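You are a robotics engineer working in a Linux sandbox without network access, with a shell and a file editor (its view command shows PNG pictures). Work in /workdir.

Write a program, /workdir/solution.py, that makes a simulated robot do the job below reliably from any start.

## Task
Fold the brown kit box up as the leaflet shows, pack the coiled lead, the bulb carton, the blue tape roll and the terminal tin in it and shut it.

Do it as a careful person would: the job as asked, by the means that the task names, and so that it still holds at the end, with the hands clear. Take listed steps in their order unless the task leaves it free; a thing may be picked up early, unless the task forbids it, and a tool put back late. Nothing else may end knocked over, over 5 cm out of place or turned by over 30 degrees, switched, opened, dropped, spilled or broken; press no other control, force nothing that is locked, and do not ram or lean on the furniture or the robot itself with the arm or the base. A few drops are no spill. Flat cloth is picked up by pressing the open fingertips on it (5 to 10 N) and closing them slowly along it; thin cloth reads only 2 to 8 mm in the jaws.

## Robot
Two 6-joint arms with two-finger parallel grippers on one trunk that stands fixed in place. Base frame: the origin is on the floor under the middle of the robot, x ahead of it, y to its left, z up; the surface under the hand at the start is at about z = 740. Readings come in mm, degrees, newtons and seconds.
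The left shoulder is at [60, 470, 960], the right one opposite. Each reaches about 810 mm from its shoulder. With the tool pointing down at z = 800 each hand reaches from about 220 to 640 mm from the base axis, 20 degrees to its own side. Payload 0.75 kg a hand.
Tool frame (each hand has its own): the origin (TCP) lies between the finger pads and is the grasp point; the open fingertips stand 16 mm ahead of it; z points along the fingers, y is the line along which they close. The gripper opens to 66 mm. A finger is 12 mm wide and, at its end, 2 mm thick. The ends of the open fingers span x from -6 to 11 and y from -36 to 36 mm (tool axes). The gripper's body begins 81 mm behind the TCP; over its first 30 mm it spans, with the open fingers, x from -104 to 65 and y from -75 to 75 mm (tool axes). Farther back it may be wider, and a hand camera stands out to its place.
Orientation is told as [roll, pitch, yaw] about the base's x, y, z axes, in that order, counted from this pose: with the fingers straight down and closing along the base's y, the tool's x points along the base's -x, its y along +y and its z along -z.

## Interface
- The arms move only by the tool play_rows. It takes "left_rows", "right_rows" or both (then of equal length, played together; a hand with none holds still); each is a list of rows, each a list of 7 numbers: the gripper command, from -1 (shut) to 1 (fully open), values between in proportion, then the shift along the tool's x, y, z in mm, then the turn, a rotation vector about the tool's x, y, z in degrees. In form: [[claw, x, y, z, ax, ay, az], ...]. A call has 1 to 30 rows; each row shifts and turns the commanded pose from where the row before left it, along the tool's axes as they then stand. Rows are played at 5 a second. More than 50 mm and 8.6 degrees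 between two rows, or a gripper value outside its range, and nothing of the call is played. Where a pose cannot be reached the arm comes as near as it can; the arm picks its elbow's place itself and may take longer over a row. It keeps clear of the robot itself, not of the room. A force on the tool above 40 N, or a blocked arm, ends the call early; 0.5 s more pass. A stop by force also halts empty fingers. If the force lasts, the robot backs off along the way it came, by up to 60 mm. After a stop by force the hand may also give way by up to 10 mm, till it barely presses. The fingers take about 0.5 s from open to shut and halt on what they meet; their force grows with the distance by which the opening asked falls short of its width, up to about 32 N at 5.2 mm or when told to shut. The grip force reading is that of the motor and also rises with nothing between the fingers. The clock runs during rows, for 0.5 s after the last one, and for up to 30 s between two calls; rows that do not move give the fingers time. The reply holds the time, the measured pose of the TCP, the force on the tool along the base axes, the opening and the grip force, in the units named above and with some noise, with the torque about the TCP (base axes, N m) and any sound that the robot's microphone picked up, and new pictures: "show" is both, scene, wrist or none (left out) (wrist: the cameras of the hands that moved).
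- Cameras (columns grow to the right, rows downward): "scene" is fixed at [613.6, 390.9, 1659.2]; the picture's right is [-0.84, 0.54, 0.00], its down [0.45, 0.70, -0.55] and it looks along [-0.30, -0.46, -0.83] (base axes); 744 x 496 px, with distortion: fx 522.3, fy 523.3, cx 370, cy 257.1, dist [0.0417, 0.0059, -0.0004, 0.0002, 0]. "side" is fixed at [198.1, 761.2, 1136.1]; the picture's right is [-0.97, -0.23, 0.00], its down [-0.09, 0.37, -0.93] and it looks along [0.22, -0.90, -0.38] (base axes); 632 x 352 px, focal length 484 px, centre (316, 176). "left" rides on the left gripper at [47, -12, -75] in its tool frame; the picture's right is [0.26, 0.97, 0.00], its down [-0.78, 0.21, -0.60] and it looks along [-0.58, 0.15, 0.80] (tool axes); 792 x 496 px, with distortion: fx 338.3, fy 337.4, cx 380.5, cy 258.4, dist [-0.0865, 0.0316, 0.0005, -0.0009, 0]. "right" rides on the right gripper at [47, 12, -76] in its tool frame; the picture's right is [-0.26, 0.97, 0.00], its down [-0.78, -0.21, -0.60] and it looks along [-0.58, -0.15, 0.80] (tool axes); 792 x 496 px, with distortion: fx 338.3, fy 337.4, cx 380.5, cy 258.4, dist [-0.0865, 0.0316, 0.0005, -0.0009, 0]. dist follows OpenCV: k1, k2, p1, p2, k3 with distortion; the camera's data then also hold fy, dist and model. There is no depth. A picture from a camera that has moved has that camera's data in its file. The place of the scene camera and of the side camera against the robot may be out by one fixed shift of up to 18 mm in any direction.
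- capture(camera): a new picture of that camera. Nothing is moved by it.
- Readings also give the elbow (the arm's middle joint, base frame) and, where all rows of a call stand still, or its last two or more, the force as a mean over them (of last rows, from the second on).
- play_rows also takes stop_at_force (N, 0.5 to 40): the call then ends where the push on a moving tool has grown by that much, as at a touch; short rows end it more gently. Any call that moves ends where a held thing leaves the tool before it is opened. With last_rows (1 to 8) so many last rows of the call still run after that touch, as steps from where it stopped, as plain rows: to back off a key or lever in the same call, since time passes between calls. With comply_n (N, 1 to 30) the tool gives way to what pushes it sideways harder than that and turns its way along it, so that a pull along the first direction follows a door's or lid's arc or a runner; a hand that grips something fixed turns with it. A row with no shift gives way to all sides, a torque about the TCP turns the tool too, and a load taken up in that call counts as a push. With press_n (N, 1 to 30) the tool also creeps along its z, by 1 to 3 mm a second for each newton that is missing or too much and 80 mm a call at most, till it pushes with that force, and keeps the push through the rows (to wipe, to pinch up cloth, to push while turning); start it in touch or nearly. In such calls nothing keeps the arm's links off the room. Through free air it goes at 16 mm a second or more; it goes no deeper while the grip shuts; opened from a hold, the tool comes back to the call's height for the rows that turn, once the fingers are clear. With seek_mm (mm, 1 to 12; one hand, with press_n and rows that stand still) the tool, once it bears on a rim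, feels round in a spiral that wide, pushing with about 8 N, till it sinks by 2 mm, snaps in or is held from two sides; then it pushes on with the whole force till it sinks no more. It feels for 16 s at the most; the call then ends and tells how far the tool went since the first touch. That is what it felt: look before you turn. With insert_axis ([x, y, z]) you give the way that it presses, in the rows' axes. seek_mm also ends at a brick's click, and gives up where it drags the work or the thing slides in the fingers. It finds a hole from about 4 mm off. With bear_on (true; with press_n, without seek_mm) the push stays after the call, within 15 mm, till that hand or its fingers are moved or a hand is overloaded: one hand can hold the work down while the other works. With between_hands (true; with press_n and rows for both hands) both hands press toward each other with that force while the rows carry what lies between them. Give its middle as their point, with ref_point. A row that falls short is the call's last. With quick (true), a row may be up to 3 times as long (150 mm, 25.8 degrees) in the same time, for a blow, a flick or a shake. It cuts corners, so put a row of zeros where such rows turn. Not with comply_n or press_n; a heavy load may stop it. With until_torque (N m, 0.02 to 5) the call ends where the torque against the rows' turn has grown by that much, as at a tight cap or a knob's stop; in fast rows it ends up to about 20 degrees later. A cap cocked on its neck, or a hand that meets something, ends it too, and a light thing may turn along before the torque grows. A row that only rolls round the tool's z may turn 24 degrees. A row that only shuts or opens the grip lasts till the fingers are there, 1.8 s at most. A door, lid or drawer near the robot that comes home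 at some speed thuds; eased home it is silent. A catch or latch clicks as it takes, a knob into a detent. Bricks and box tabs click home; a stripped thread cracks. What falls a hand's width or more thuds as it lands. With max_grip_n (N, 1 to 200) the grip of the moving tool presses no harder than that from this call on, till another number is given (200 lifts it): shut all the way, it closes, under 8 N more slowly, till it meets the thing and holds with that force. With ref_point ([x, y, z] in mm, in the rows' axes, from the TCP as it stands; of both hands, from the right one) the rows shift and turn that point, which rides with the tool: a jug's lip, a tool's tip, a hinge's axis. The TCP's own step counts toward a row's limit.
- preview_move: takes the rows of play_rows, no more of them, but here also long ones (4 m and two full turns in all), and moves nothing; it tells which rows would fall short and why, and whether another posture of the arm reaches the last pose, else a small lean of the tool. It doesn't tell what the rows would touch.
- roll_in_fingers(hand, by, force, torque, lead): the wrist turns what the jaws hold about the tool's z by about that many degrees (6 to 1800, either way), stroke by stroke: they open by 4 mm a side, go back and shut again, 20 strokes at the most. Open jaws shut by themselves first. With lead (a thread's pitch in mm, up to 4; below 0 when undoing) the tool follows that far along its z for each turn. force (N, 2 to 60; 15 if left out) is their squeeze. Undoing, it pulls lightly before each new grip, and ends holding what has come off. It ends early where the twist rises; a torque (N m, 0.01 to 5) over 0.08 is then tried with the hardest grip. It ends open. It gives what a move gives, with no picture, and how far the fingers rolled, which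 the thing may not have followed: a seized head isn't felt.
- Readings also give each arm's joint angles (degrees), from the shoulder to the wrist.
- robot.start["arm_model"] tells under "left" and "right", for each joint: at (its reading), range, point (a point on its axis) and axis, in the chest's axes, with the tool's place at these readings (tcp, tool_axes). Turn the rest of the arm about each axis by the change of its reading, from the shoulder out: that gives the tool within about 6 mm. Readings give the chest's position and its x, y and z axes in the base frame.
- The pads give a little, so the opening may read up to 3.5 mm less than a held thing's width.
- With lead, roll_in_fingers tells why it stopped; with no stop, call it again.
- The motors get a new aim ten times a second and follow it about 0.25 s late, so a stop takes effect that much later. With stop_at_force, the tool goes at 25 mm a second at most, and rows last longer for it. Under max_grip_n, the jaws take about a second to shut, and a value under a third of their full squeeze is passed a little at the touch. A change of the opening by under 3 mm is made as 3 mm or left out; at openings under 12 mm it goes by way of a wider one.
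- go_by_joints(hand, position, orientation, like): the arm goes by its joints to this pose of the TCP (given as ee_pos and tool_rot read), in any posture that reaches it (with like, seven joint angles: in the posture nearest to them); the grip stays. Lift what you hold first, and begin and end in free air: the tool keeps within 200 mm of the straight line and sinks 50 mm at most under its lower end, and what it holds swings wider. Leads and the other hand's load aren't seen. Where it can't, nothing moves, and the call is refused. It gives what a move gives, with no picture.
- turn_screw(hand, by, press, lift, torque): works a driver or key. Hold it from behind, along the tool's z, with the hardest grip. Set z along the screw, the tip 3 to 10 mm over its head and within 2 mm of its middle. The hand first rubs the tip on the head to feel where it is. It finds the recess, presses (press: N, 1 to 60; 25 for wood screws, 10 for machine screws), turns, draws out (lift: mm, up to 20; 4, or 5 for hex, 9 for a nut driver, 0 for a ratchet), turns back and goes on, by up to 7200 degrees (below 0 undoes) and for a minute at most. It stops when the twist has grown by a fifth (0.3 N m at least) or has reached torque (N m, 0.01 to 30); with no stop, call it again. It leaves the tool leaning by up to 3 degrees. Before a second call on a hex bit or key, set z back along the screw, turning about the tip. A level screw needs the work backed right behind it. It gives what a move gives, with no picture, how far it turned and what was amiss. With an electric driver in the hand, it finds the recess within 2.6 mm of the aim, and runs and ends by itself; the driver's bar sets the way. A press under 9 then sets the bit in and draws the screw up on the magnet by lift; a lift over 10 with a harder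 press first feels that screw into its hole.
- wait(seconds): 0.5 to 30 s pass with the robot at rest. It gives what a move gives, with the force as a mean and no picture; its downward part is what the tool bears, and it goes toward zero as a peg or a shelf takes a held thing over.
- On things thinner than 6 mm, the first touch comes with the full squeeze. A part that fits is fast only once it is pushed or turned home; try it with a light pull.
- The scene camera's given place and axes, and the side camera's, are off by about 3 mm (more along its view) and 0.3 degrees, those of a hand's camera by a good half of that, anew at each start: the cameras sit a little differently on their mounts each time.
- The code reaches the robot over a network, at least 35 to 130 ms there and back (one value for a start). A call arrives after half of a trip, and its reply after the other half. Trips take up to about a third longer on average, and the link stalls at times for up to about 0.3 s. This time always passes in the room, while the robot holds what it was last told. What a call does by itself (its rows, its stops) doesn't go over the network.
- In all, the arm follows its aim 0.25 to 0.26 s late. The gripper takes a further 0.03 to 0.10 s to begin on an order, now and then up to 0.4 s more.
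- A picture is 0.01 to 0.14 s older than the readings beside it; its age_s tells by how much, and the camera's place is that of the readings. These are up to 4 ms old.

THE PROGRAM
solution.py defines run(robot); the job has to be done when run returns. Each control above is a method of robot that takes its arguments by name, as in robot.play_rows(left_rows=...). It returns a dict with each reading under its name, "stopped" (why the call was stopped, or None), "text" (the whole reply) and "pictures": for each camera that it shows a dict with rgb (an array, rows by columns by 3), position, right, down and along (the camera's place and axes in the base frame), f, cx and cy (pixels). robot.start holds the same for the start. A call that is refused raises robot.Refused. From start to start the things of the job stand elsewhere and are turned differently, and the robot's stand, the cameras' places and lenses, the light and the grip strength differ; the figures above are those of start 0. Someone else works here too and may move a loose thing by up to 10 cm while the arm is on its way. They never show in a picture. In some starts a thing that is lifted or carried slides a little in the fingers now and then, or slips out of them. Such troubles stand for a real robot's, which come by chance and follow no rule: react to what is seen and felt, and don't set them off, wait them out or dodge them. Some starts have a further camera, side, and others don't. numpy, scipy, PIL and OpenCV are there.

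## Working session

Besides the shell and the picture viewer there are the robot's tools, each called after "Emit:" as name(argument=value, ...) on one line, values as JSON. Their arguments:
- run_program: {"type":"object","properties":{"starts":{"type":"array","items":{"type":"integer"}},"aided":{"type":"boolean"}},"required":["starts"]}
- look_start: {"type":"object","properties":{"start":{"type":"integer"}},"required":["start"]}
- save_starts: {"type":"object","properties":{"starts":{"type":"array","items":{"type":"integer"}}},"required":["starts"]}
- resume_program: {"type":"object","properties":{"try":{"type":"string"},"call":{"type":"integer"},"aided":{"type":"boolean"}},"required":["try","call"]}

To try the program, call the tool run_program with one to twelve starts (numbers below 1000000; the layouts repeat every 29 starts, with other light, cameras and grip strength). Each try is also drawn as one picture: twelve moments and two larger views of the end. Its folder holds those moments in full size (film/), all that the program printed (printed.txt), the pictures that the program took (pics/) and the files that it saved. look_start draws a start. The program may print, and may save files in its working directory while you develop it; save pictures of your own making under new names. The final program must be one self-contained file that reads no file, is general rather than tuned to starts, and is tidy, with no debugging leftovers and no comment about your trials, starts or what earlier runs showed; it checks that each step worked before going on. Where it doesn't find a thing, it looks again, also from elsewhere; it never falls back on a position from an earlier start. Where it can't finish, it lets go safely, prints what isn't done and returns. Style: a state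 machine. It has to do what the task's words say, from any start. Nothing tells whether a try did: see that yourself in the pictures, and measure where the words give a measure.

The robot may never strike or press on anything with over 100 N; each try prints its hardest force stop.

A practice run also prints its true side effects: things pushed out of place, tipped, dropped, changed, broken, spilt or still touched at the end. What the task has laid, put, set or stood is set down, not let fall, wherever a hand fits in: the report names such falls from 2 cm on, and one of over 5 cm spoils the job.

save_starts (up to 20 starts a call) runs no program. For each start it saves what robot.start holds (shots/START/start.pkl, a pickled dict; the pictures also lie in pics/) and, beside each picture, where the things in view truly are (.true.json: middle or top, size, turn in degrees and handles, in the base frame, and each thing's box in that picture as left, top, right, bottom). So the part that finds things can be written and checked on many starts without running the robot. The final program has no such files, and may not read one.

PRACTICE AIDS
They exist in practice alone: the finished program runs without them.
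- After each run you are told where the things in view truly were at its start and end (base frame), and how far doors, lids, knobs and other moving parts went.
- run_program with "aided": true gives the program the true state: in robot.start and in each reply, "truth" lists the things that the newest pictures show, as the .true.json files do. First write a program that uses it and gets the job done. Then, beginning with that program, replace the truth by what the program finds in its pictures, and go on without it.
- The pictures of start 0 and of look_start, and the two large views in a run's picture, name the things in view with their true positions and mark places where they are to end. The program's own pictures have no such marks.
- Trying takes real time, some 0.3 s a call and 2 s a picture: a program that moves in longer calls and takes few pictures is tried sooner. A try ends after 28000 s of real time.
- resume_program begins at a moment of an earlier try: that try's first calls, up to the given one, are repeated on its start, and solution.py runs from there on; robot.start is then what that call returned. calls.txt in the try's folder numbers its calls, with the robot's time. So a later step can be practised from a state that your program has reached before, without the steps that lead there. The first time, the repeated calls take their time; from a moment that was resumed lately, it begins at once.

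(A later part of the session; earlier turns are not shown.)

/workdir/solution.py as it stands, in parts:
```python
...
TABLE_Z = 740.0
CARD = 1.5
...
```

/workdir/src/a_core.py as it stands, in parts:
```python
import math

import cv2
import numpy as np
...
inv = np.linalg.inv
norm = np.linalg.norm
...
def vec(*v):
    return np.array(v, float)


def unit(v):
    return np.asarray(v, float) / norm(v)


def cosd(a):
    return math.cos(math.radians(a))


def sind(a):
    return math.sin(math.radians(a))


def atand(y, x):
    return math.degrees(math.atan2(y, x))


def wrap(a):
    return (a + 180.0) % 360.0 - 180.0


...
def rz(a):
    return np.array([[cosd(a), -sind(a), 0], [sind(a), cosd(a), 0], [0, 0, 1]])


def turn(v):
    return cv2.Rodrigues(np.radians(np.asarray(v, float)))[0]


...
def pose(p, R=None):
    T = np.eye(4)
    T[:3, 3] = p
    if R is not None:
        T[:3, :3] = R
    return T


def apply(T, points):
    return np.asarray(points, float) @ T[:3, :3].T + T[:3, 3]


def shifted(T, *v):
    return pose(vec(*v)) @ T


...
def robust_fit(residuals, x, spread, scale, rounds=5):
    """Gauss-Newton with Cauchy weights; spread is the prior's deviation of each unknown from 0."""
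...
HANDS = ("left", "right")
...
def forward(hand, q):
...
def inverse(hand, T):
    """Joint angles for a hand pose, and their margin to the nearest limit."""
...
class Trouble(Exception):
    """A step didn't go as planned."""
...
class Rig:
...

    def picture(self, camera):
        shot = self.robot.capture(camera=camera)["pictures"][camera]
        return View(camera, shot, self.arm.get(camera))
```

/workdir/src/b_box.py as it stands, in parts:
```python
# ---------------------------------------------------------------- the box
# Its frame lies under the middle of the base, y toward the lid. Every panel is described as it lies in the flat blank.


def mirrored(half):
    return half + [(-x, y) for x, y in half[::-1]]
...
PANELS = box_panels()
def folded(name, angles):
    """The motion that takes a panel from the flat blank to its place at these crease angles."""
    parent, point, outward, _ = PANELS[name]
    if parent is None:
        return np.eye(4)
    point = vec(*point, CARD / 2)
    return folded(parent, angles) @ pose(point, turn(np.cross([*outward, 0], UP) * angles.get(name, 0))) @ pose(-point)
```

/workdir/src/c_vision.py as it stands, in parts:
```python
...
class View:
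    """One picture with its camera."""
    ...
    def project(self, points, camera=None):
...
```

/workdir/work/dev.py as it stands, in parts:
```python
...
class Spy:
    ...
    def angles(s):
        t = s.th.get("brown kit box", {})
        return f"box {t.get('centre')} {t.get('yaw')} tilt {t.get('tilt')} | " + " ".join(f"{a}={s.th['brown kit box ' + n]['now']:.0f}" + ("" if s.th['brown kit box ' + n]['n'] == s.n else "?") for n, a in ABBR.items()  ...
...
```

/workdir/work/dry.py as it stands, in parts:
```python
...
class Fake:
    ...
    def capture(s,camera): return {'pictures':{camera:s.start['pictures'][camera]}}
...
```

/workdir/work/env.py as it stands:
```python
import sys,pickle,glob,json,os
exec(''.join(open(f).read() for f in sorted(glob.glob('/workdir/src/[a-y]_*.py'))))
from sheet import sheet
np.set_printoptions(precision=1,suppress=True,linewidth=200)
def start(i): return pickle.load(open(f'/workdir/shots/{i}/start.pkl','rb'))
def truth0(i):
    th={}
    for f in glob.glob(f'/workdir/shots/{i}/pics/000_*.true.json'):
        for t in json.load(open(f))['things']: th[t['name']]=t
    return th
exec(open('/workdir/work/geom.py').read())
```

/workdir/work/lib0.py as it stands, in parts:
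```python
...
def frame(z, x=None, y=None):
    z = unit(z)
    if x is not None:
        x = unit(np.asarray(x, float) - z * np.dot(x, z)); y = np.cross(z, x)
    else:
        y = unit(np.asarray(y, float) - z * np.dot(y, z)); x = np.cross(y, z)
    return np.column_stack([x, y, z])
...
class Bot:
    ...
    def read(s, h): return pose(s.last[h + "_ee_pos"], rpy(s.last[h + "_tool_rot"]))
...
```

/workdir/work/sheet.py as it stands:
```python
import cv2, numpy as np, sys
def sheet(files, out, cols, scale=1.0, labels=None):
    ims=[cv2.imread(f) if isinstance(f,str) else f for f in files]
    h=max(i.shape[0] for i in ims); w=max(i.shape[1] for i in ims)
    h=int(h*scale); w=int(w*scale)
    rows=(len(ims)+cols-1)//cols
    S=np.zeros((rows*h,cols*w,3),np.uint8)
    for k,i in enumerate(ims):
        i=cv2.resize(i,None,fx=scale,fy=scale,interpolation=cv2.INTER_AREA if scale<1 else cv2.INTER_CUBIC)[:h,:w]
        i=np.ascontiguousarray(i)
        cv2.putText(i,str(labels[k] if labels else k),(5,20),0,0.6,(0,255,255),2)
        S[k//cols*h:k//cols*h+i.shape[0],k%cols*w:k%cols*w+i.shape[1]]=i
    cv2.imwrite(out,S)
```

```bash
cd /workdir; for d in $(ls -d runs/* | tail -4); do echo $d; cat $d/dev.txt | cut -c1-250; done; cd work; python3 - <<'E'
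import glob
from sheet import sheet
f=[]
for r in sorted(glob.glob('/workdir/runs/*'))[-4:][1:3]: f+=sorted(glob.glob(r+'/v/*first*png'))+sorted(glob.glob(r+'/v/*scan*png'))
sheet(f,'s.png',5,0.42)
E
```

```text
runs/044_start0
0.25437254550694954 [141, 87, 110, 76, 110, 107, 103, 105, 127, 111] [-0.9 -0.1  0. ] [ 1.4  0.8 -0.5 -3.6 -1.  -1.2] [ 0.2 -0.   0.2 -0.5 -0.7 -2.1]
CHECKPOINT cal 38
runs/044_start12
0.2944294724726325 [124, 116, 112, 95, 123, 120, 83, 138, 119, 114] [-3.5  2.2  0. ] [ 0.9  0.2 -0.3 -0.6 -1.9 -2.8] [-0.7  0.1 -0.2  1.1  0.  -1.4]
CHECKPOINT cal 38
runs/044_start19
0.2573404040476343 [146, 77, 122, 77, 121, 106, 108, 94, 110, 112] [ 2.7 -4.1  0. ] [ 0.6  0.1  0.1 -0.2 -2.9  2.3] [-0.1  0.1  0.3 -2.2 -0.3  3.4]
CHECKPOINT cal 38
runs/044_start3
0.23806450653590255 [154, 101, 123, 52, 86, 116, 92, 133, 116, 110] [ 0.6 -0.9  0. ] [ 0.8  0.2  0.1 -2.  -0.7 -0.2] [ 0.4  0.1  0.  -0.7 -1.  -0.6]
CHECKPOINT cal 38
```

View /workdir/work/s.png

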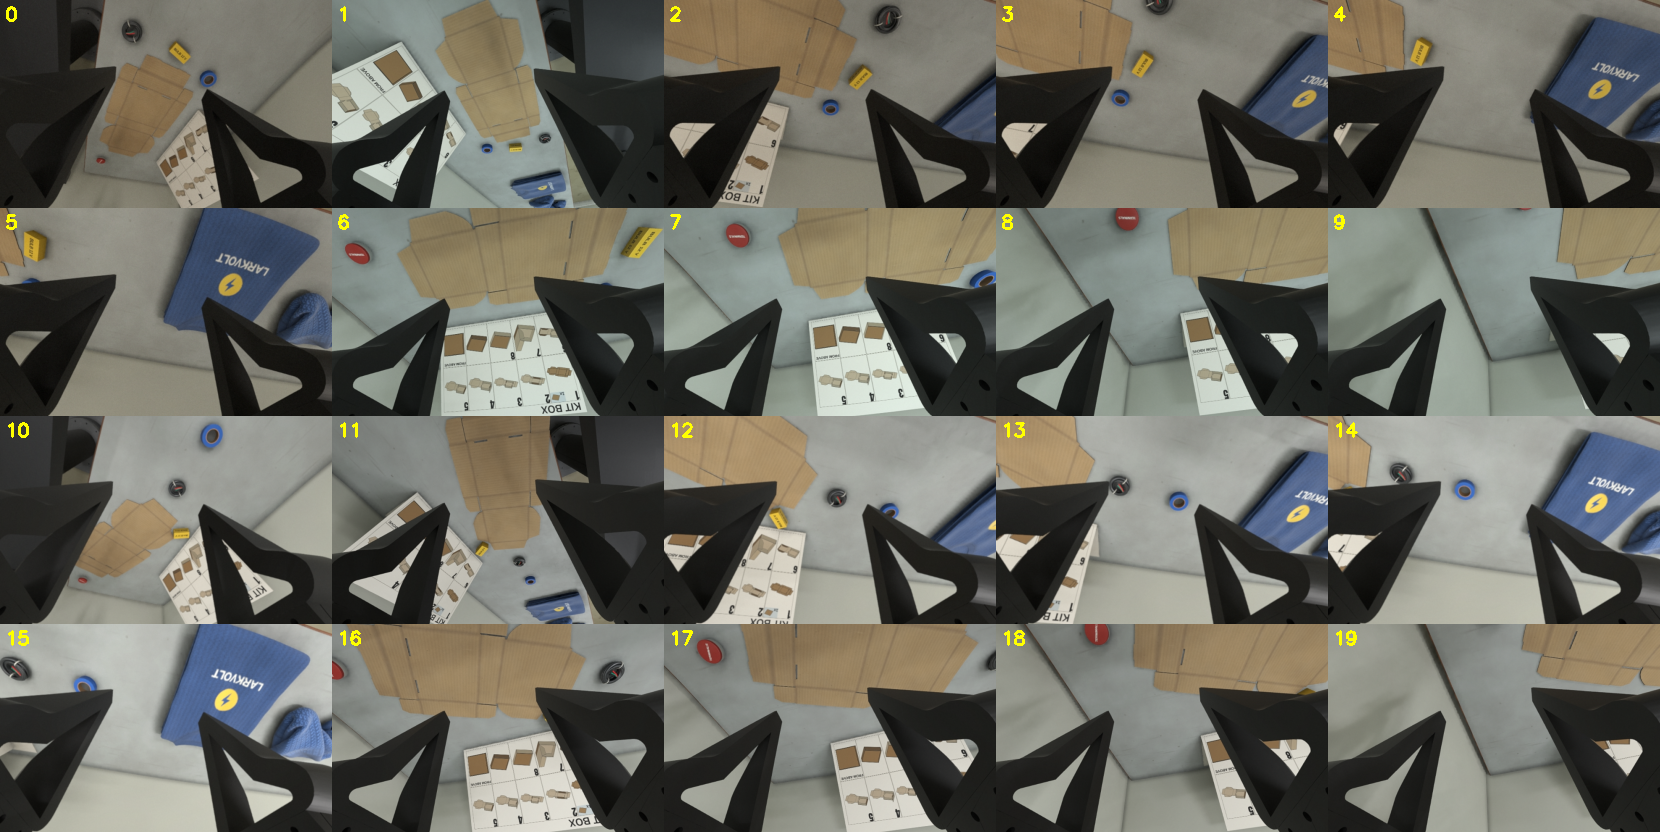

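```bash
cd /workdir/work; cat >> env.py <<'E'
def load(f, cal=None):
    d=pickle.load(open(f[:-4]+'.pkl','rb')); rgb=cv2.imread(f[:-4]+'.png')[:,:,::-1].copy()
    P=d['given']; shot=dict(rgb=rgb,f=d['focal'][0],fy=d['focal'][1],cx=d['centre'][0],cy=d['centre'][1],dist=d['dist'],position=P[:3,3],right=P[:3,0],down=P[:3,1],along=P[:3,2])
    v=View(d['name'],shot); v.__dict__.update({k:x for k,x in d.items() if k in ('pose','on_hand','q','truth','tag','model')}); v.file=f
    if cal: a=cal['arms'][v.name]; v.pose=forward(v.name,v.q+a['offset'])@v.on_hand@a['mount']
    return v
def views(run,pat='',cal=None):
    r=sorted(glob.glob(f'/workdir/runs/*{run}*'))[-1]
    cal=pickle.load(open(r+'/ck_cal.pkl','rb')) if cal else None
    return [load(f,cal) for f in sorted(glob.glob(f'{r}/v/*{pat}*.png'))]
E
cat > t1.py <<'E'
from env import *
out=[]
for run in ('044_start0','044_start12','044_start3','044_start19'):
    V=views(run,'cal',1)+views(run,'first',1)
    xs,ys=np.meshgrid(np.arange(215,275,0.5),np.arange(-450,450,1.0),indexing='ij')
    best=[]
    for v in V:
        uv=v.project(np.stack([xs,ys,0*xs+740],-1)).astype(np.float32)
        im=cv2.remap(v.rgb,uv[...,0],uv[...,1],cv2.INTER_LINEAR)
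        best.append(((im.max(-1)>70).mean(),im,v.pose[:3,3].round()))
    best.sort(key=lambda b:-b[0]); out+=[b[1][:,:,::-1] for b in best[:2]]; print([b[2] for b in best[:2]])
sheet(out,'s.png',2,1.0)
E
python3 t1.py
```

```text
[array([ 483., -322.,  923.]), array([ 361., -331., 1183.])]
[array([ 544., -228.,  921.]), array([539., 138., 919.])]
[array([ 503., -376.,  921.]), array([496.,  91., 920.])]
[array([ 474., -377.,  921.]), array([485.,  74., 913.])]
```

View /workdir/work/s.png

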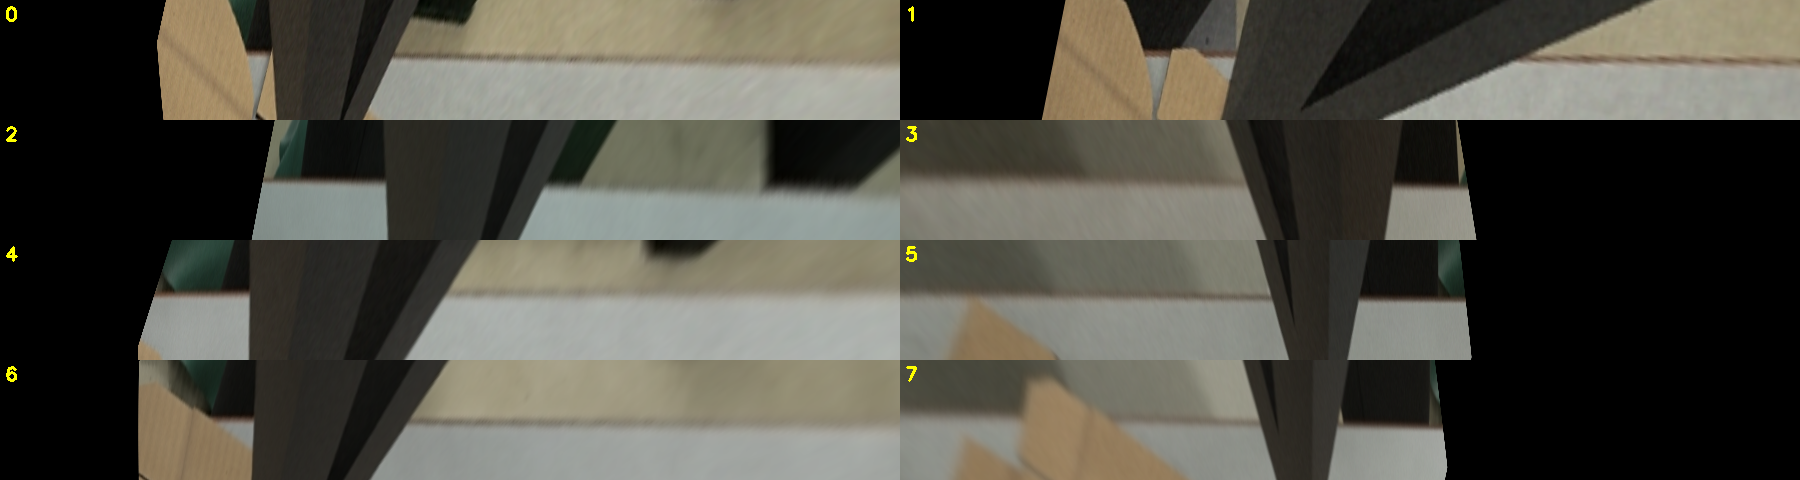

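```bash
cd /workdir; cp src/c_vision.py work/old_vision.py; cat > src/c_vision.py <<'E'


# ---------------------------------------------------------------- pictures

CAMERA_PLACE = {"left": vec(43.2, -12.3, -90.8), "right": vec(43.2, 12.3, -90.8)}


def grid(xs, ys, z):
    x, y = np.meshgrid(xs, ys, indexing="ij")
    return np.stack([x, y, np.full(x.shape, float(z))], -1)


def contrast(colour, a, b):
    return (colour[..., a] - colour[..., b]) / (colour[..., a] + colour[..., b] + 0.02)


def is_card(c):
    return (contrast(c, 0, 2) > 0.2) & (abs(contrast(c, 0, 1) - 0.17) < 0.09) & (contrast(c, 1, 2) < 0.45) & (c[..., 0] > 0.15)


def is_dark(c):
    return (c.max(-1) < 0.55) & (abs(contrast(c, 0, 2)) < 0.17)


def is_table(c):
    return (c.min(-1) > 0.55) & (np.ptp(c, axis=-1) < 0.13 * c.max(-1))


class View:
    """One picture of a hand's camera. Its colours are scaled so that the table top is (1, 1, 1)."""

    def __init__(self, shot, arm):
        self.hand = arm.hand
        self.focal, self.centre = vec(shot["f"], shot.get("fy", shot["f"])), vec(shot["cx"], shot["cy"])
        self.dist = np.array(shot.get("dist", [0.0] * 5), float)
        u, _, v = np.linalg.svd(np.column_stack([shot["right"], shot["down"], shot["along"]]))
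        self.on_hand = pose(CAMERA_PLACE[arm.hand], arm.reading[:3, :3].T @ u @ v)
        self.q = inverse(arm.hand, pose(shot["position"], u @ v) @ inv(self.on_hand))[0]
        self.pose = self.camera(arm.offset, arm.mount)
        self.image = cv2.GaussianBlur(np.asarray(shot["rgb"], np.float32), (0, 0), 0.8)
        seen = self.colours(self.project(grid(range(260, 640, 10), range(-600, 600, 10), TABLE_Z))).reshape(-1, 3)
        grey = seen[np.ptp(seen, axis=1) < 0.2 * seen.max(1)]
        if len(grey) < 20:
            raise Trouble("a hand's camera doesn't see the table")
        self.image /= np.median(grey[grey[:, 1] >= 0.65 * np.percentile(grey[:, 1], 95)], 0)

    def camera(self, offset, mount):
        return forward(self.hand, self.q + offset) @ self.on_hand @ mount

    def project(self, points, camera=None):
        camera = self.pose if camera is None else camera
        X = (np.asarray(points, float) - camera[:3, 3]) @ camera[:3, :3]
        depth = np.maximum(X[..., 2], 1e-3)
        x, y = np.clip(X[..., 0] / depth, -3, 3), np.clip(X[..., 1] / depth, -3, 3)
        k1, k2, p1, p2 = self.dist[:4]
        r = np.minimum(x * x + y * y, 2.5)
        k = 1 + k1 * r + k2 * r * r
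        return np.stack([x * k + 2 * p1 * x * y + p2 * (r + 2 * x * x),
                         y * k + p1 * (r + 2 * y * y) + 2 * p2 * x * y], -1) * self.focal + self.centre

    def on_plane(self, uv, z):
        K = np.array([[self.focal[0], 0, self.centre[0]], [0, self.focal[1], self.centre[1]], [0, 0, 1]])
        ray = self.pose[:3, :3] @ [*cv2.undistortPoints(np.array([[uv]], float), K, self.dist)[0, 0], 1]
        return self.pose[:3, 3] + ray * (z - self.pose[2, 3]) / min(ray[2], -1e-3)

    def colours(self, uv):
        return np.stack([sample(self.image[..., k], uv) for k in range(3)], -1)

    def card_map(self):
        """1 on card, -1 beside it, 0 where a hand or deep shadow may hide it."""
        return np.where(is_card(self.image), 1, np.where(self.image.max(-1) < 0.5, 0, -1)).astype(np.float32)


def sample(image, uv):
    return map_coordinates(image, [uv[..., 1], uv[..., 0]], order=1)


def normals(along):
    return along[:, ::-1] * [1, -1] / (norm(along, axis=1)[:, None] + 1e-9)


def nudge(x):
    return pose(x[:3], turn(x[3:6]))


# ---------------------------------------------------------------- seeing the box

def panel_samples():
    """Points round and on the panels, as (panel's number, x, y, z); those round them also with their direction."""
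    rim, along, faces = [], [], []
    for k, (_, _, _, outline) in enumerate(PANELS.values()):
        corners = np.array(outline, float)
        for a, b in zip(corners, np.roll(corners, -1, 0)):
            for p in np.linspace(a, b, 2 + int(norm(b - a) / 6))[:-1]:
                rim.append([k, *p, 0])
                along.append([0, *unit(b - a), 0] if min(norm(p - a), norm(p - b)) > 2 else [0] * 4)
        faces += [[k, *p] for p in grid(np.arange(-133, 140, 19), np.arange(-188, 345, 19), 0).reshape(-1, 3)
                  if cv2.pointPolygonTest(corners.astype(np.float32), tuple(p[:2]), False) > 0]
    return np.array(rim), np.array(along), np.array(faces)


RIM, RIM_ALONG, FACES = panel_samples()


def placed(samples, angles):
    """Where such points are in the box's frame at these crease angles."""
    T = np.array([folded(name, angles) for name in PANELS])[samples[:, 0].astype(int)]
    return np.einsum("nij,nj->ni", T[:, :3, :3], samples[:, 1:]) + T[:, :3, 3]


def silhouette(view, camera, angles):
    """The picture that the box covers, for a camera pose in the box's frame."""
    mask = np.zeros(view.image.shape[:2], np.uint8)
    for z in (0, CARD):
        uv = np.round(view.project(placed(RIM + [0, 0, 0, z], angles), camera) * 8).astype(np.int32)
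        for k in range(len(PANELS)):
            cv2.fillPoly(mask, [uv[RIM[:, 0] == k]], 1, shift=3)
    return mask.astype(np.float32)


def find_rim(view, camera, angles, reach):
    """Points of the box's expected outline, where each is really seen, and the outward direction there."""
    mask, rim, along = silhouette(view, camera, angles), RIM[RIM_ALONG.any(1)], RIM_ALONG[RIM_ALONG.any(1)]
    uv, top, ahead = (view.project(placed(rim + d, angles), camera) for d in (0, [0, 0, 0, CARD], along))
    across = normals(ahead - uv)
    across *= np.where(sample(mask, uv + 4 * across) > sample(mask, uv - 4 * across), -1, 1)[:, None]
    outer = ((top - uv) * across).sum(1) > 0
    rim[outer, 3], uv[outer] = CARD, top[outer]
    keep = (sample(mask, uv + 2 * across) + sample(mask, uv + 6 * across) < 0.3) & (sample(mask, uv - 4 * across) > 0.9)
    rim, uv, across = rim[keep], uv[keep], across[keep]
    steps = np.arange(-reach - 3, reach + 3.01, 0.5)
    colour = view.colours(uv[:, None] + across[:, None] * steps[:, None])
    brown, tint = colour[..., 0] - colour[..., 2], contrast(colour, 0, 2)
    fall = (brown[:, :-4] - brown[:, 4:])[:, 4:-4]
    fall[~is_card(colour[:, :-12]) | (colour[:, 12:].max(-1) < 0.4) | (tint[:, :-12] - tint[:, 12:] < 0.1)] = 0
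    k, i = np.clip(fall.argmax(1), 1, fall.shape[1] - 2), np.arange(len(uv))
    a, b, c = fall[i, k - 1], fall[i, k], fall[i, k + 1]
    found = (b > 0.04) & (b >= a) & (b >= c) & (a > 0) & (c > 0)
    offset = steps[k + 6] + 0.25 * (a - c) / (a - 2 * b + c - 1e-9)
    return rim[found], (uv + across * offset[:, None])[found], across[found]


def rim_misses(view, camera, angles, rim, uv, across):
    return ((view.project(placed(rim, angles), camera) - uv) * across).sum(1)


def search_box(views, box, angles, shift, twist):
    """The pose within this shift and twist at which the most of the box falls on card."""
    points, best = placed(FACES, angles), (-np.inf, box)
    shifts = grid(*[np.arange(-shift, shift + 1, 13)] * 2, 0).reshape(-1, 1, 3)
    maps = [cv2.blur(v.card_map(), (9, 9)) for v in views]
    for yaw in np.arange(-twist, twist + 1, 6):
        turned = box @ pose([0, 0, 0], rz(yaw))
        score = sum(sample(m, v.project(apply(turned, points) + shifts)).sum(1) for v, m in zip(views, maps))
        if score.max() > best[0]:
            best = score.max(), shifted(turned, *shifts[score.argmax(), 0])
    return best[1]


def search_angle(views, box, angles, name):
    """The angle of a crease at which the box's silhouette covers the card best."""
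    maps, tried = [v.card_map() for v in views], range(0, 116, 5)
    scores = [sum((silhouette(v, inv(box) @ v.pose, {**angles, name: a}) * m).sum() for v, m in zip(views, maps))
              - abs(a - angles.get(name, 0)) for a in tried]
    return tried[int(np.argmax(scores))]


def track_box(views, box, angles, reaches=(24, 12, 6, 4)):
    """Fits the box's pose and its bent creases to its outline; also tells how many points of that agree."""
    bent = [name for name in angles if angles[name]]

    def unpack(x):
        return box @ pose([x[0], x[1], 0], rz(x[2])), {name: angles[name] + d for name, d in zip(bent, x[3:])}

    def misses(x):
        T, A = unpack(x)
        return np.concatenate([rim_misses(v, inv(T) @ v.pose, A, *rim) for v, rim in zip(views, rims)]) / 3

    x = np.zeros(3 + len(bent))
    for reach in reaches:
        T, A = unpack(x)
        rims = [find_rim(v, inv(T) @ v.pose, A, reach) for v in views]
        x, r, _ = robust_fit(misses, x, [20, 20, 5] + [4] * len(bent), max(0.4, reach / 15), 4)
    return *unpack(x), int((abs(r) < 0.7).sum())


def disagreement(views, box, angles):
    """The share of the box's silhouette on which the pictures show something else."""
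    covered = np.concatenate([v.card_map()[silhouette(v, inv(box) @ v.pose, angles) > 0] for v in views])
    return ((covered < 0).sum() + 1) / ((covered != 0).sum() + 1)


# ---------------------------------------------------------------- calibrating the arms on the flat blank

# The silhouette of an open finger: for each edge its ends and its outward direction.
FINGER_EDGES = np.array([((-4.6, 32.5, -2), (-18.3, 36.2, -40), (-1, 0, 0)),
                         ((-3.7, 32.5, -0.8), (3.7, 32.5, -0.8), (0, -1, 1)),
                         ((5.7, 35.4, -3), (12.6, 47.7, -35), (1, 0, 0))])


def mount_from_fingers(view):
    """The shift of a hand's camera on its mount, from where it sees its open fingers."""
    edges = np.concatenate([FINGER_EDGES, FINGER_EDGES * [1, -1, 1]])
    points, along, outward = np.array([(a + s * (b - a), unit(b - a), out)
                                       for a, b, out in edges for s in np.linspace(0, 1, 8)]).transpose(1, 0, 2)
    x = np.zeros(3)
    for reach in (25, 12, 5):
        uv, ahead, beside = (view.project(points + d, view.on_hand @ pose(x)) for d in (0, along, outward))
        across = normals(ahead - uv)
        across *= np.sign((across * (beside - uv)).sum(1))[:, None]
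        steps = np.arange(-reach, reach + 0.01, 0.5)
        light = view.colours(uv[:, None] + across[:, None] * steps[:, None]).max(-1)
        rise = (light[:, 4:] - light[:, :-4]) * (light[:, :-4] < 0.45)
        seen, found = uv + across * steps[rise.argmax(1) + 2][:, None], rise.max(1) > 0.1
        x, _, _ = robust_fit(lambda x: ((view.project(points, view.on_hand @ pose(x)) - seen) * across).sum(1)[found],
                             x, [3] * 3, reach / 5)
    return x


def lock_on(view, camera):
    """Fits a camera's pose in the flat blank's frame; gives that and the points of the outline that agree."""
    x = np.zeros(6)
    for reach in (50, 30, 15, 8, 4):
        rim = find_rim(view, camera @ nudge(x), {}, reach)
        x, r, _ = robust_fit(lambda x: rim_misses(view, camera @ nudge(x), {}, *rim), x, [20] * 3 + [4] * 3, max(0.6, reach / 6))
    return camera @ nudge(x), [part[abs(r) < 1.5] for part in rim]


def calibrate(views, box):
    """Fits each arm's joint offsets and camera mount, and the blank's pose; also gives each picture's miss in pixels."""
    rims = [lock_on(v, inv(box) @ v.pose)[1] for v in views]
    shifts = {h: np.median([mount_from_fingers(v) for v in views if v.hand == h], 0) for h in HANDS}

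    def unpack(x):
        arms = {h: (x[12 * k:12 * k + 6], pose(shifts[h]) @ nudge(x[12 * k + 6:12 * k + 12])) for k, h in enumerate(HANDS)}
        return arms, box @ pose([x[24], x[25], 0], rz(x[26]))

    def misses(x):
        arms, blank = unpack(x)
        return [rim_misses(v, inv(blank) @ v.camera(*arms[v.hand]), {}, *rim) for v, rim in zip(views, rims)]

    x, _, _ = robust_fit(lambda x: np.concatenate(misses(x)) / 3, np.zeros(27),
                         ([1.5] * 6 + [0.4] * 3 + [0.2] * 3) * 2 + [20, 20, 3], 0.5, 7)
    return *unpack(x), [np.median(abs(r)) if len(r) > 20 else np.inf for r in misses(x)]


# ---------------------------------------------------------------- seeing the table and the things on it

def find_table_edge(views):
    """A frame on the table's near edge, its y along that edge, or None."""
    xs, ys, seen = np.arange(190, 320, 0.5), np.arange(-450, 451, 10), []
    for view in views:
        colour = view.colours(view.project(grid(xs, ys, TABLE_Z)))
        beyond = np.lib.stride_tricks.sliding_window_view(is_table(colour), 40, 0).all(-1)[6:]
        rise = (colour[4:, :, 2] - colour[:-4, :, 2])[:len(beyond)] * beyond
        seen += [(xs[k + 2], y) for k, y, step in zip(rise.argmax(0), ys, rise.max(0)) if step > 0.1]
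    if len(seen) < 30:
        return None
    x, y = np.array(seen).T
    lines = grid(xs, np.arange(-0.1, 0.1, 0.002), 0).reshape(-1, 3)
    at, slope, _ = lines[(abs(lines[:, :1] + lines[:, 1:2] * y - x) < 1.5).sum(1).argmax()]
    near = abs(at + slope * y - x) < 2.5
    if near.sum() < 30 or np.ptp(y[near]) < 250:
        return None
    slope, at = np.polyfit(y[near], x[near], 1)
    return pose([at, 0, TABLE_Z], rz(-atand(slope, 1)))


Kind = namedtuple("Kind", "length width height shows slot")
ITEMS = {
    "coiled lead": Kind(54, 54, 20, is_dark, (-31, -29)),
    "bulb carton": Kind(60, 30, 28, lambda c: (contrast(c, 1, 2) > 0.4) & (contrast(c, 0, 1) < 0.17), (38, -29)),
    "blue tape roll": Kind(54, 54, 19, lambda c: contrast(c, 2, 0) > 0.22, (-31, 36)),
    "terminal tin": Kind(48, 48, 21, lambda c: (contrast(c, 0, 1) > 0.33) & (c[..., 0] > 0.3), (33, 36))}
COMPASS = np.array([(cosd(a), sind(a)) for a in range(0, 360, 10)])


def item_corners(kind):
    ring = COMPASS if kind.length == kind.width else np.array([(1, 1), (1, -1), (-1, 1), (-1, -1)])
    return np.array([(x * kind.length / 2, y * kind.width / 2, z) for x, y in ring for z in (0, kind.height)])


def find_item(view, kind):
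    """The poses at which this picture shows such a thing, each with how badly its outline fits, in mm."""
    mask = cv2.morphologyEx(kind.shows(view.image).astype(np.uint8), cv2.MORPH_CLOSE, np.ones((5, 5)))
    mask = cv2.morphologyEx(mask, cv2.MORPH_OPEN, np.ones((3, 3)))
    corners, found = item_corners(kind), []
    for contour in cv2.findContours(mask, cv2.RETR_EXTERNAL, cv2.CHAIN_APPROX_NONE)[0]:
        hull = cv2.convexHull(contour)[:, 0]
        if len(contour) < 40 or hull.min() < 2 or (hull.max(0) > np.array(mask.shape[::-1]) - 3).any():
            continue
        extent = (hull @ COMPASS.T).max(0) + 0.5
        middle = view.on_plane((hull.min(0) + hull.max(0)) / 2, TABLE_Z + kind.height / 2)
        scale = norm(middle - view.pose[:3, 3]) / view.focal[0]
        if not 0.6 < (extent[:18] + extent[18:]).max() * scale / kind.length < 2.2 or middle[0] > 780:
            continue

        def at(x):
            return pose([middle[0] + x[0], middle[1] + x[1], TABLE_Z], rz(x[2]))

        def misses(x):
            return ((view.project(apply(at(x), corners)) @ COMPASS.T).max(0) - extent) * scale

        yaw = min(range(-90, 90, 15), key=lambda a: norm(misses([0, 0, a])))
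        x, r, _ = robust_fit(misses, [0, 0, yaw], [30, 30, 300], 2.0)
        found.append((float(np.sqrt(np.mean(r ** 2))), at(x)))
    return found
E
python3 - <<'E'
import re
p='/workdir/src/a_core.py'; s=open(p).read()
s=s.replace("import math\n","import math\nfrom collections import namedtuple\n",1)
s=s.replace('''    def picture(self, camera):
        shot = self.robot.capture(camera=camera)["pictures"][camera]
        return View(camera, shot, self.arm.get(camera))''','''    def picture(self, hand):
        return View(self.robot.capture(camera=hand)["pictures"][hand], self.arm[hand])''')
open(p,'w').write(s)
p='/workdir/src/b_box.py'; s=open(p).read()
s=s.replace("as it lies in the flat blank.\n","as it lies in the flat blank.\n\nTABLE_Z, CARD = 740.0, 1.5\n",1)
open(p,'w').write(s)
p='/workdir/work/env.py'; s=open(p).read()
s=s[:s.index("def load(f")]+'''
class _A: pass
def load(f, cal=None):
    d=pickle.load(open(f[:-4]+'.pkl','rb')); rgb=cv2.imread(f[:-4]+'.png')[:,:,::-1].copy()
    a=_A(); a.hand=d.get('hand') or d['name']; a.reading=forward(a.hand,d['q']); P=a.reading@d['on_hand']
    a.offset,a.mount=(cal['arms'][a.hand]['offset'],cal['arms'][a.hand]['mount']) if cal else (np.zeros(6),inv(P)@d['pose'])
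    shot=dict(rgb=rgb,f=d['focal'][0],fy=d['focal'][1],cx=d['centre'][0],cy=d['centre'][1],dist=d['dist'],position=P[:3,3],right=P[:3,0],down=P[:3,1],along=P[:3,2])
    v=View(shot,a); v.truth,v.tag,v.model,v.file,v.rgb=d['truth'],d.get('tag'),d.get('model'),f,rgb
    return v
def views(run,pat='',cal=None):
    r=sorted(glob.glob(f'/workdir/runs/*{run}'))[-1]
    cal=pickle.load(open(r+'/ck_cal.pkl','rb')) if cal else None
    return [load(f,cal) for f in sorted(glob.glob(f'{r}/v/*{pat}*.png')) if not f.endswith(('scene.png','side.png'))]
def tbox(v): t=v.truth['brown kit box']; return pose([*t['centre'][:2],740],rz(t['yaw']))
def xyy(T): return vec(T[0,3],T[1,3],atand(T[1,0],T[0,0]))
def classes(v):
    im=(np.clip(v.image*110,0,255)).astype(np.uint8)[:,:,::-1].copy()
    for f,c in [(is_table,(200,200,200)),(is_card,(60,120,180))]+list(zip([k.shows for k in ITEMS.values()],[(90,0,90),(0,255,255),(255,0,0),(0,0,255)])): im[f(v.image)]=c
    return im
'''
open(p,'w').write(s)
E
cd work; cat > t2.py <<'E'
from env import *
import time
out=[]
for run in ('044_start0','044_start12','044_start3','044_start19'):
    V=views(run,'first'); t=time.time()
    for v in V:
        b=search_box([v],pose([430,0,740]),{},260,180); cam,rim=lock_on(v,inv(b)@v.pose)
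        print(run,v.hand,xyy(inv(tbox(v))@b),len(rim[0]),round(time.time()-t,1))
    out+=[classes(v) for v in V]
    C=views(run,'cal'); arms,box,m=calibrate(C,b); print('  cal',xyy(inv(tbox(v))@box),np.round(m,2).tolist(),arms['left'][0],round(time.time()-t,1))
    V=views(run,'',1); print('  edge',xyy(find_table_edge(V)),xyy(find_table_edge(V[:2])) if find_table_edge(V[:2]) is not None else None)
    for n,k in ITEMS.items():
        tr=[v.truth[n] for v in V if n in v.truth][-1]; good=[];bad=[]
        for v in V:
            for r,T in find_item(v,k):
                e=xyy(T)-[*tr['centre'][:2],tr['yaw']]
                if norm(e[:2])<20: good.append(f"{r:.1f}/{norm(e[:2]):.0f}"+(f"/{wrap(2*e[2])/2:.0f}" if 'carton' in n else ''))
                elif r<5: bad.append(f"{r:.1f}@{T[0,3]:.0f},{T[1,3]:.0f}")
        print('  ',n,*good,'BAD',*bad)
sheet(out,'s.png',4,0.5)
E
python3 t2.py
```

```text
044_start0 left [-5.9 37.2  2. ] 127 4.1
044_start0 right [-6.2  8.1 -4. ] 94 8.5
  cal [-0.4  0.2 -0.2] [0.17, 0.73, 0.22, inf, 0.23, 0.29, inf, 0.26, 0.18, 0.12] [ 1.5  0.7 -0.4 -3.6 -1.  -1.2] 13.7
  edge [245.1   0.   -0.4] [244.3   0.   -0.5]
   coiled lead 1.6/4 1.9/6 1.8/5 2.2/8 2.3/7 1.2/4 1.0/1 0.8/5 BAD
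   bulb carton 8.1/3/1 7.8/10/24 4.4/7/12 4.2/9/38 7.5/9/55 4.2/6/5 3.6/6/0 BAD
   blue tape roll 0.5/3 1.0/4 1.5/6 30.8/3 1.1/4 0.5/3 1.6/2 6.8/2 1.1/5 2.0/3 BAD
   terminal tin 15.4/18 9.1/15 5.8/9 3.6/5 4.1/6 BAD
044_start12 left [ 7.5 -5.4  5. ] 185 3.5
044_start12 right [-7.7 19.4 -1. ] 178 6.8
  cal [-3.6  2.6 -0.2] [0.23, 0.21, 0.39, 0.62, 0.25, 0.42, 0.11, 0.27, 0.59, 0.34] [ 0.9  0.2 -0.3 -0.6 -1.9 -2.8] 11.5
  edge [247.4   0.   -0.4] [246.9   0.   -0.5]
   coiled lead 1.5/6 2.5/8 2.5/11 1.4/10 BAD
   bulb carton 4.2/9/2 9.3/5/-47 4.5/8/10 4.1/10/38 4.9/4/-36 8.0/14/-77 5.8/10/13 4.4/10/4 4.0/11/-3 4.1/13/-6 BAD
   blue tape roll 0.5/8 2.1/7 0.9/8 2.7/7 1.2/9 0.4/9 0.5/9 BAD
   terminal tin 10.0/14 4.9/7 BAD
044_start3 left [-4.6 16.4  1. ] 226 3.9
044_start3 right [11.9  8.3  1. ] 139 7.6
  cal [-0.4  0.5 -0.1] [0.12, 0.25, 0.39, 0.25, 0.27, 0.41, 0.33, 0.2, 0.16, 0.47] [ 0.7  0.2 -0.  -2.  -0.8 -0.3] 12.6
  edge [243.8   0.   -0. ] [243.5   0.   -0.1]
   coiled lead 1.7/3 2.0/3 1.9/4 2.3/5 2.8/1 2.0/5 BAD
   bulb carton 4.8/2/6 6.1/5/12 8.3/9/-9 8.1/10/-9 8.4/14/33 11.8/11/6 8.3/13/-9 4.4/7/-11 4.7/5/-11 4.4/6/-10 10.5/6/-2 BAD
   blue tape roll 0.6/1 1.8/1 1.4/2 7.5/2 2.9/2 1.5/1 1.9/1 1.6/2 1.8/3 1.6/2 BAD
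   terminal tin 13.7/2 8.2/11 4.4/4 3.2/4 BAD
044_start19 left [-52.2  11.9  -4. ] 92 3.5
044_start19 right [-23.3   8.5   2. ] 130 6.7
  cal [ 3.6 -5.1 -0.4] [0.16, inf, 0.25, inf, inf, 0.12, 0.33, 0.21, 0.28, 0.14] [ 0.6  0.5 -0.6 -0.1 -2.7  2.3] 11.2
  edge [247.3   0.   -0.5] None
   coiled lead 2.3/4 1.7/11 2.5/9 3.0/10 1.3/8 2.6/10 BAD
   bulb carton 6.3/12/-6 5.1/7/7 6.0/12/-12 6.0/10/10 7.7/11/4 5.4/12/-13 40.6/10/16 BAD
   blue tape roll 0.7/8 2.1/9 2.4/10 4.6/7 16.3/11 6.2/9 0.5/9 0.5/9 5.2/8 BAD
   terminal tin 12.1/4 9.2/18 7.4/12 BAD
```

View /workdir/work/s.png

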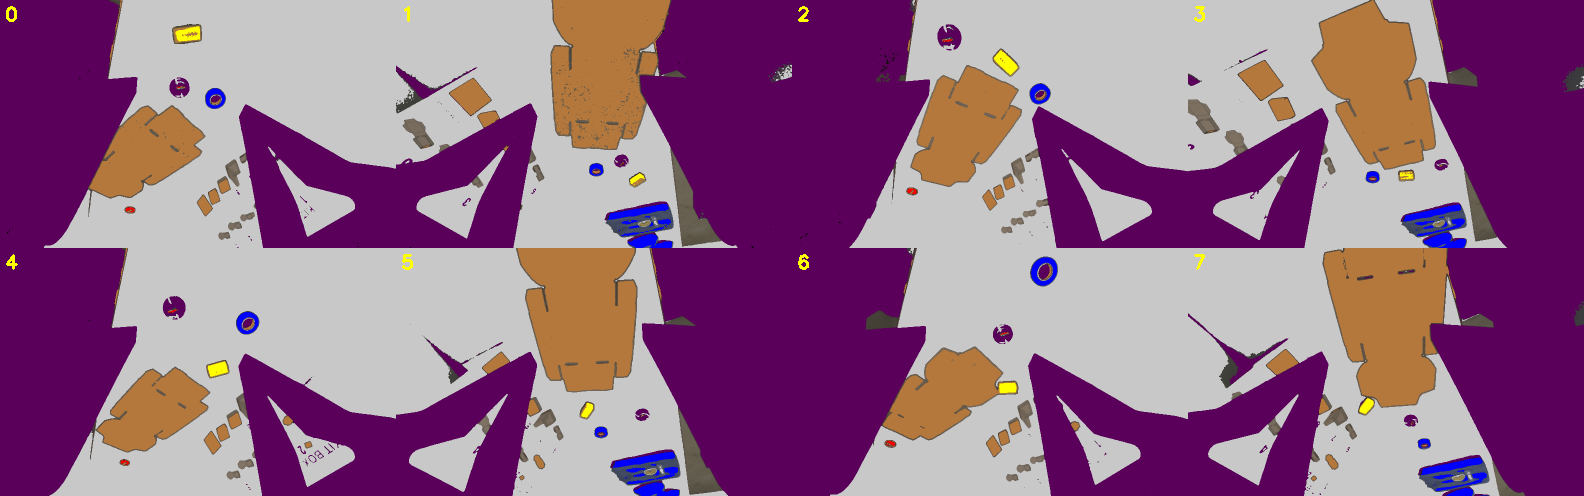

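```bash
cd /workdir/work; cat > t3.py <<'E'
from env import *
for i in (0,3,5,12,19): print(i,{k:v for k,v in start(i).items() if 'chest' in k})
out=[]
V=views('040_start5','over')+views('040_start5','high')+views('044_start12','scan',1)[:6]
for v in V:
    for n,k in ITEMS.items():
        for r,T in find_item(v,k):
            if n not in v.truth: continue
            tr=v.truth[n]; e=xyy(T)-[*tr['centre'][:2],tr['yaw']]
            if norm(e[:2])>20 or norm(T[:2,3]-v.pose[:2,3])>200: continue
            print(v.file[-20:],n,round(r,1),e[:2],round(wrap(2*e[2])/2))
            uv=v.project(apply(T,item_corners(k))); c=uv.mean(0).astype(int); s=int(np.ptp(uv,axis=0).max()*0.75)
            im=v.rgb[:,:,::-1].copy(); cs=cv2.findContours(k.shows(v.image).astype(np.uint8),cv2.RETR_LIST,cv2.CHAIN_APPROX_NONE)[0]; cv2.drawContours(im,cs,-1,(255,0,255),1)
            cv2.polylines(im,[cv2.convexHull(np.round(uv).astype(np.int32))],True,(0,255,0),1)
            out.append(cv2.resize(cv2.getRectSubPix(im,(2*s,2*s),tuple(map(float,c))),(220,220)))
sheet(out,'s.png',7,1.0)
E
python3 t3.py
```

```text
0 {'chest position': [0.1, -0.1, 960.0], 'chest axes': [[1.0, 0.0004, 0.0], [-0.0004, 1.0, 0.0], [0.0, 0.0, 1.0]]}
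3 {'chest position': [-0.1, 0.0, 960.0], 'chest axes': [[1.0, 0.0, 0.0], [0.0, 1.0, 0.0], [0.0, 0.0, 1.0]]}
5 {'chest position': [-0.1, 0.2, 960.1], 'chest axes': [[1.0, 0.0, 0.0], [0.0, 1.0, 0.0], [0.0, 0.0, 1.0]]}
12 {'chest position': [-0.2, -0.1, 960.0], 'chest axes': [[1.0, 0.0004, 0.0], [-0.0004, 1.0, 0.0], [0.0, 0.0, 1.0]]}
19 {'chest position': [-0.1, -0.0, 960.0], 'chest axes': [[1.0, 0.0, 0.0], [0.0, 1.0, 0.0], [0.0, 0.0, 1.0]]}
v/0400_over_left.png coiled lead 1.4 [-4.5  0.1] 15
v/0434_over_left.png bulb carton 6.6 [-0.9 -0. ] 2
v/0472_over_left.png blue tape roll 0.1 [-0.8  1.6] -65
/0510_over_right.png terminal tin 1.8 [3.3 1.1] 87
v/0395_high_left.png coiled lead 1.3 [-3.6  1.2] -9
v/0427_high_left.png bulb carton 10.0 [-0.2 -0.6] 4
v/0427_high_left.png blue tape roll 18.8 [1.  2.4] 85
v/0464_high_left.png blue tape roll 0.3 [-0.5  1.9] -89
/0502_high_right.png terminal tin 1.8 [3.5 0.9] 51
v/0041_scan_left.png coiled lead 1.4 [ 6.7 -8. ] 59
v/0044_scan_left.png bulb carton 4.4 [ 8.8 -4.4] 4
/0056_scan_right.png terminal tin 4.9 [ 1.5 -6.8] -69
```

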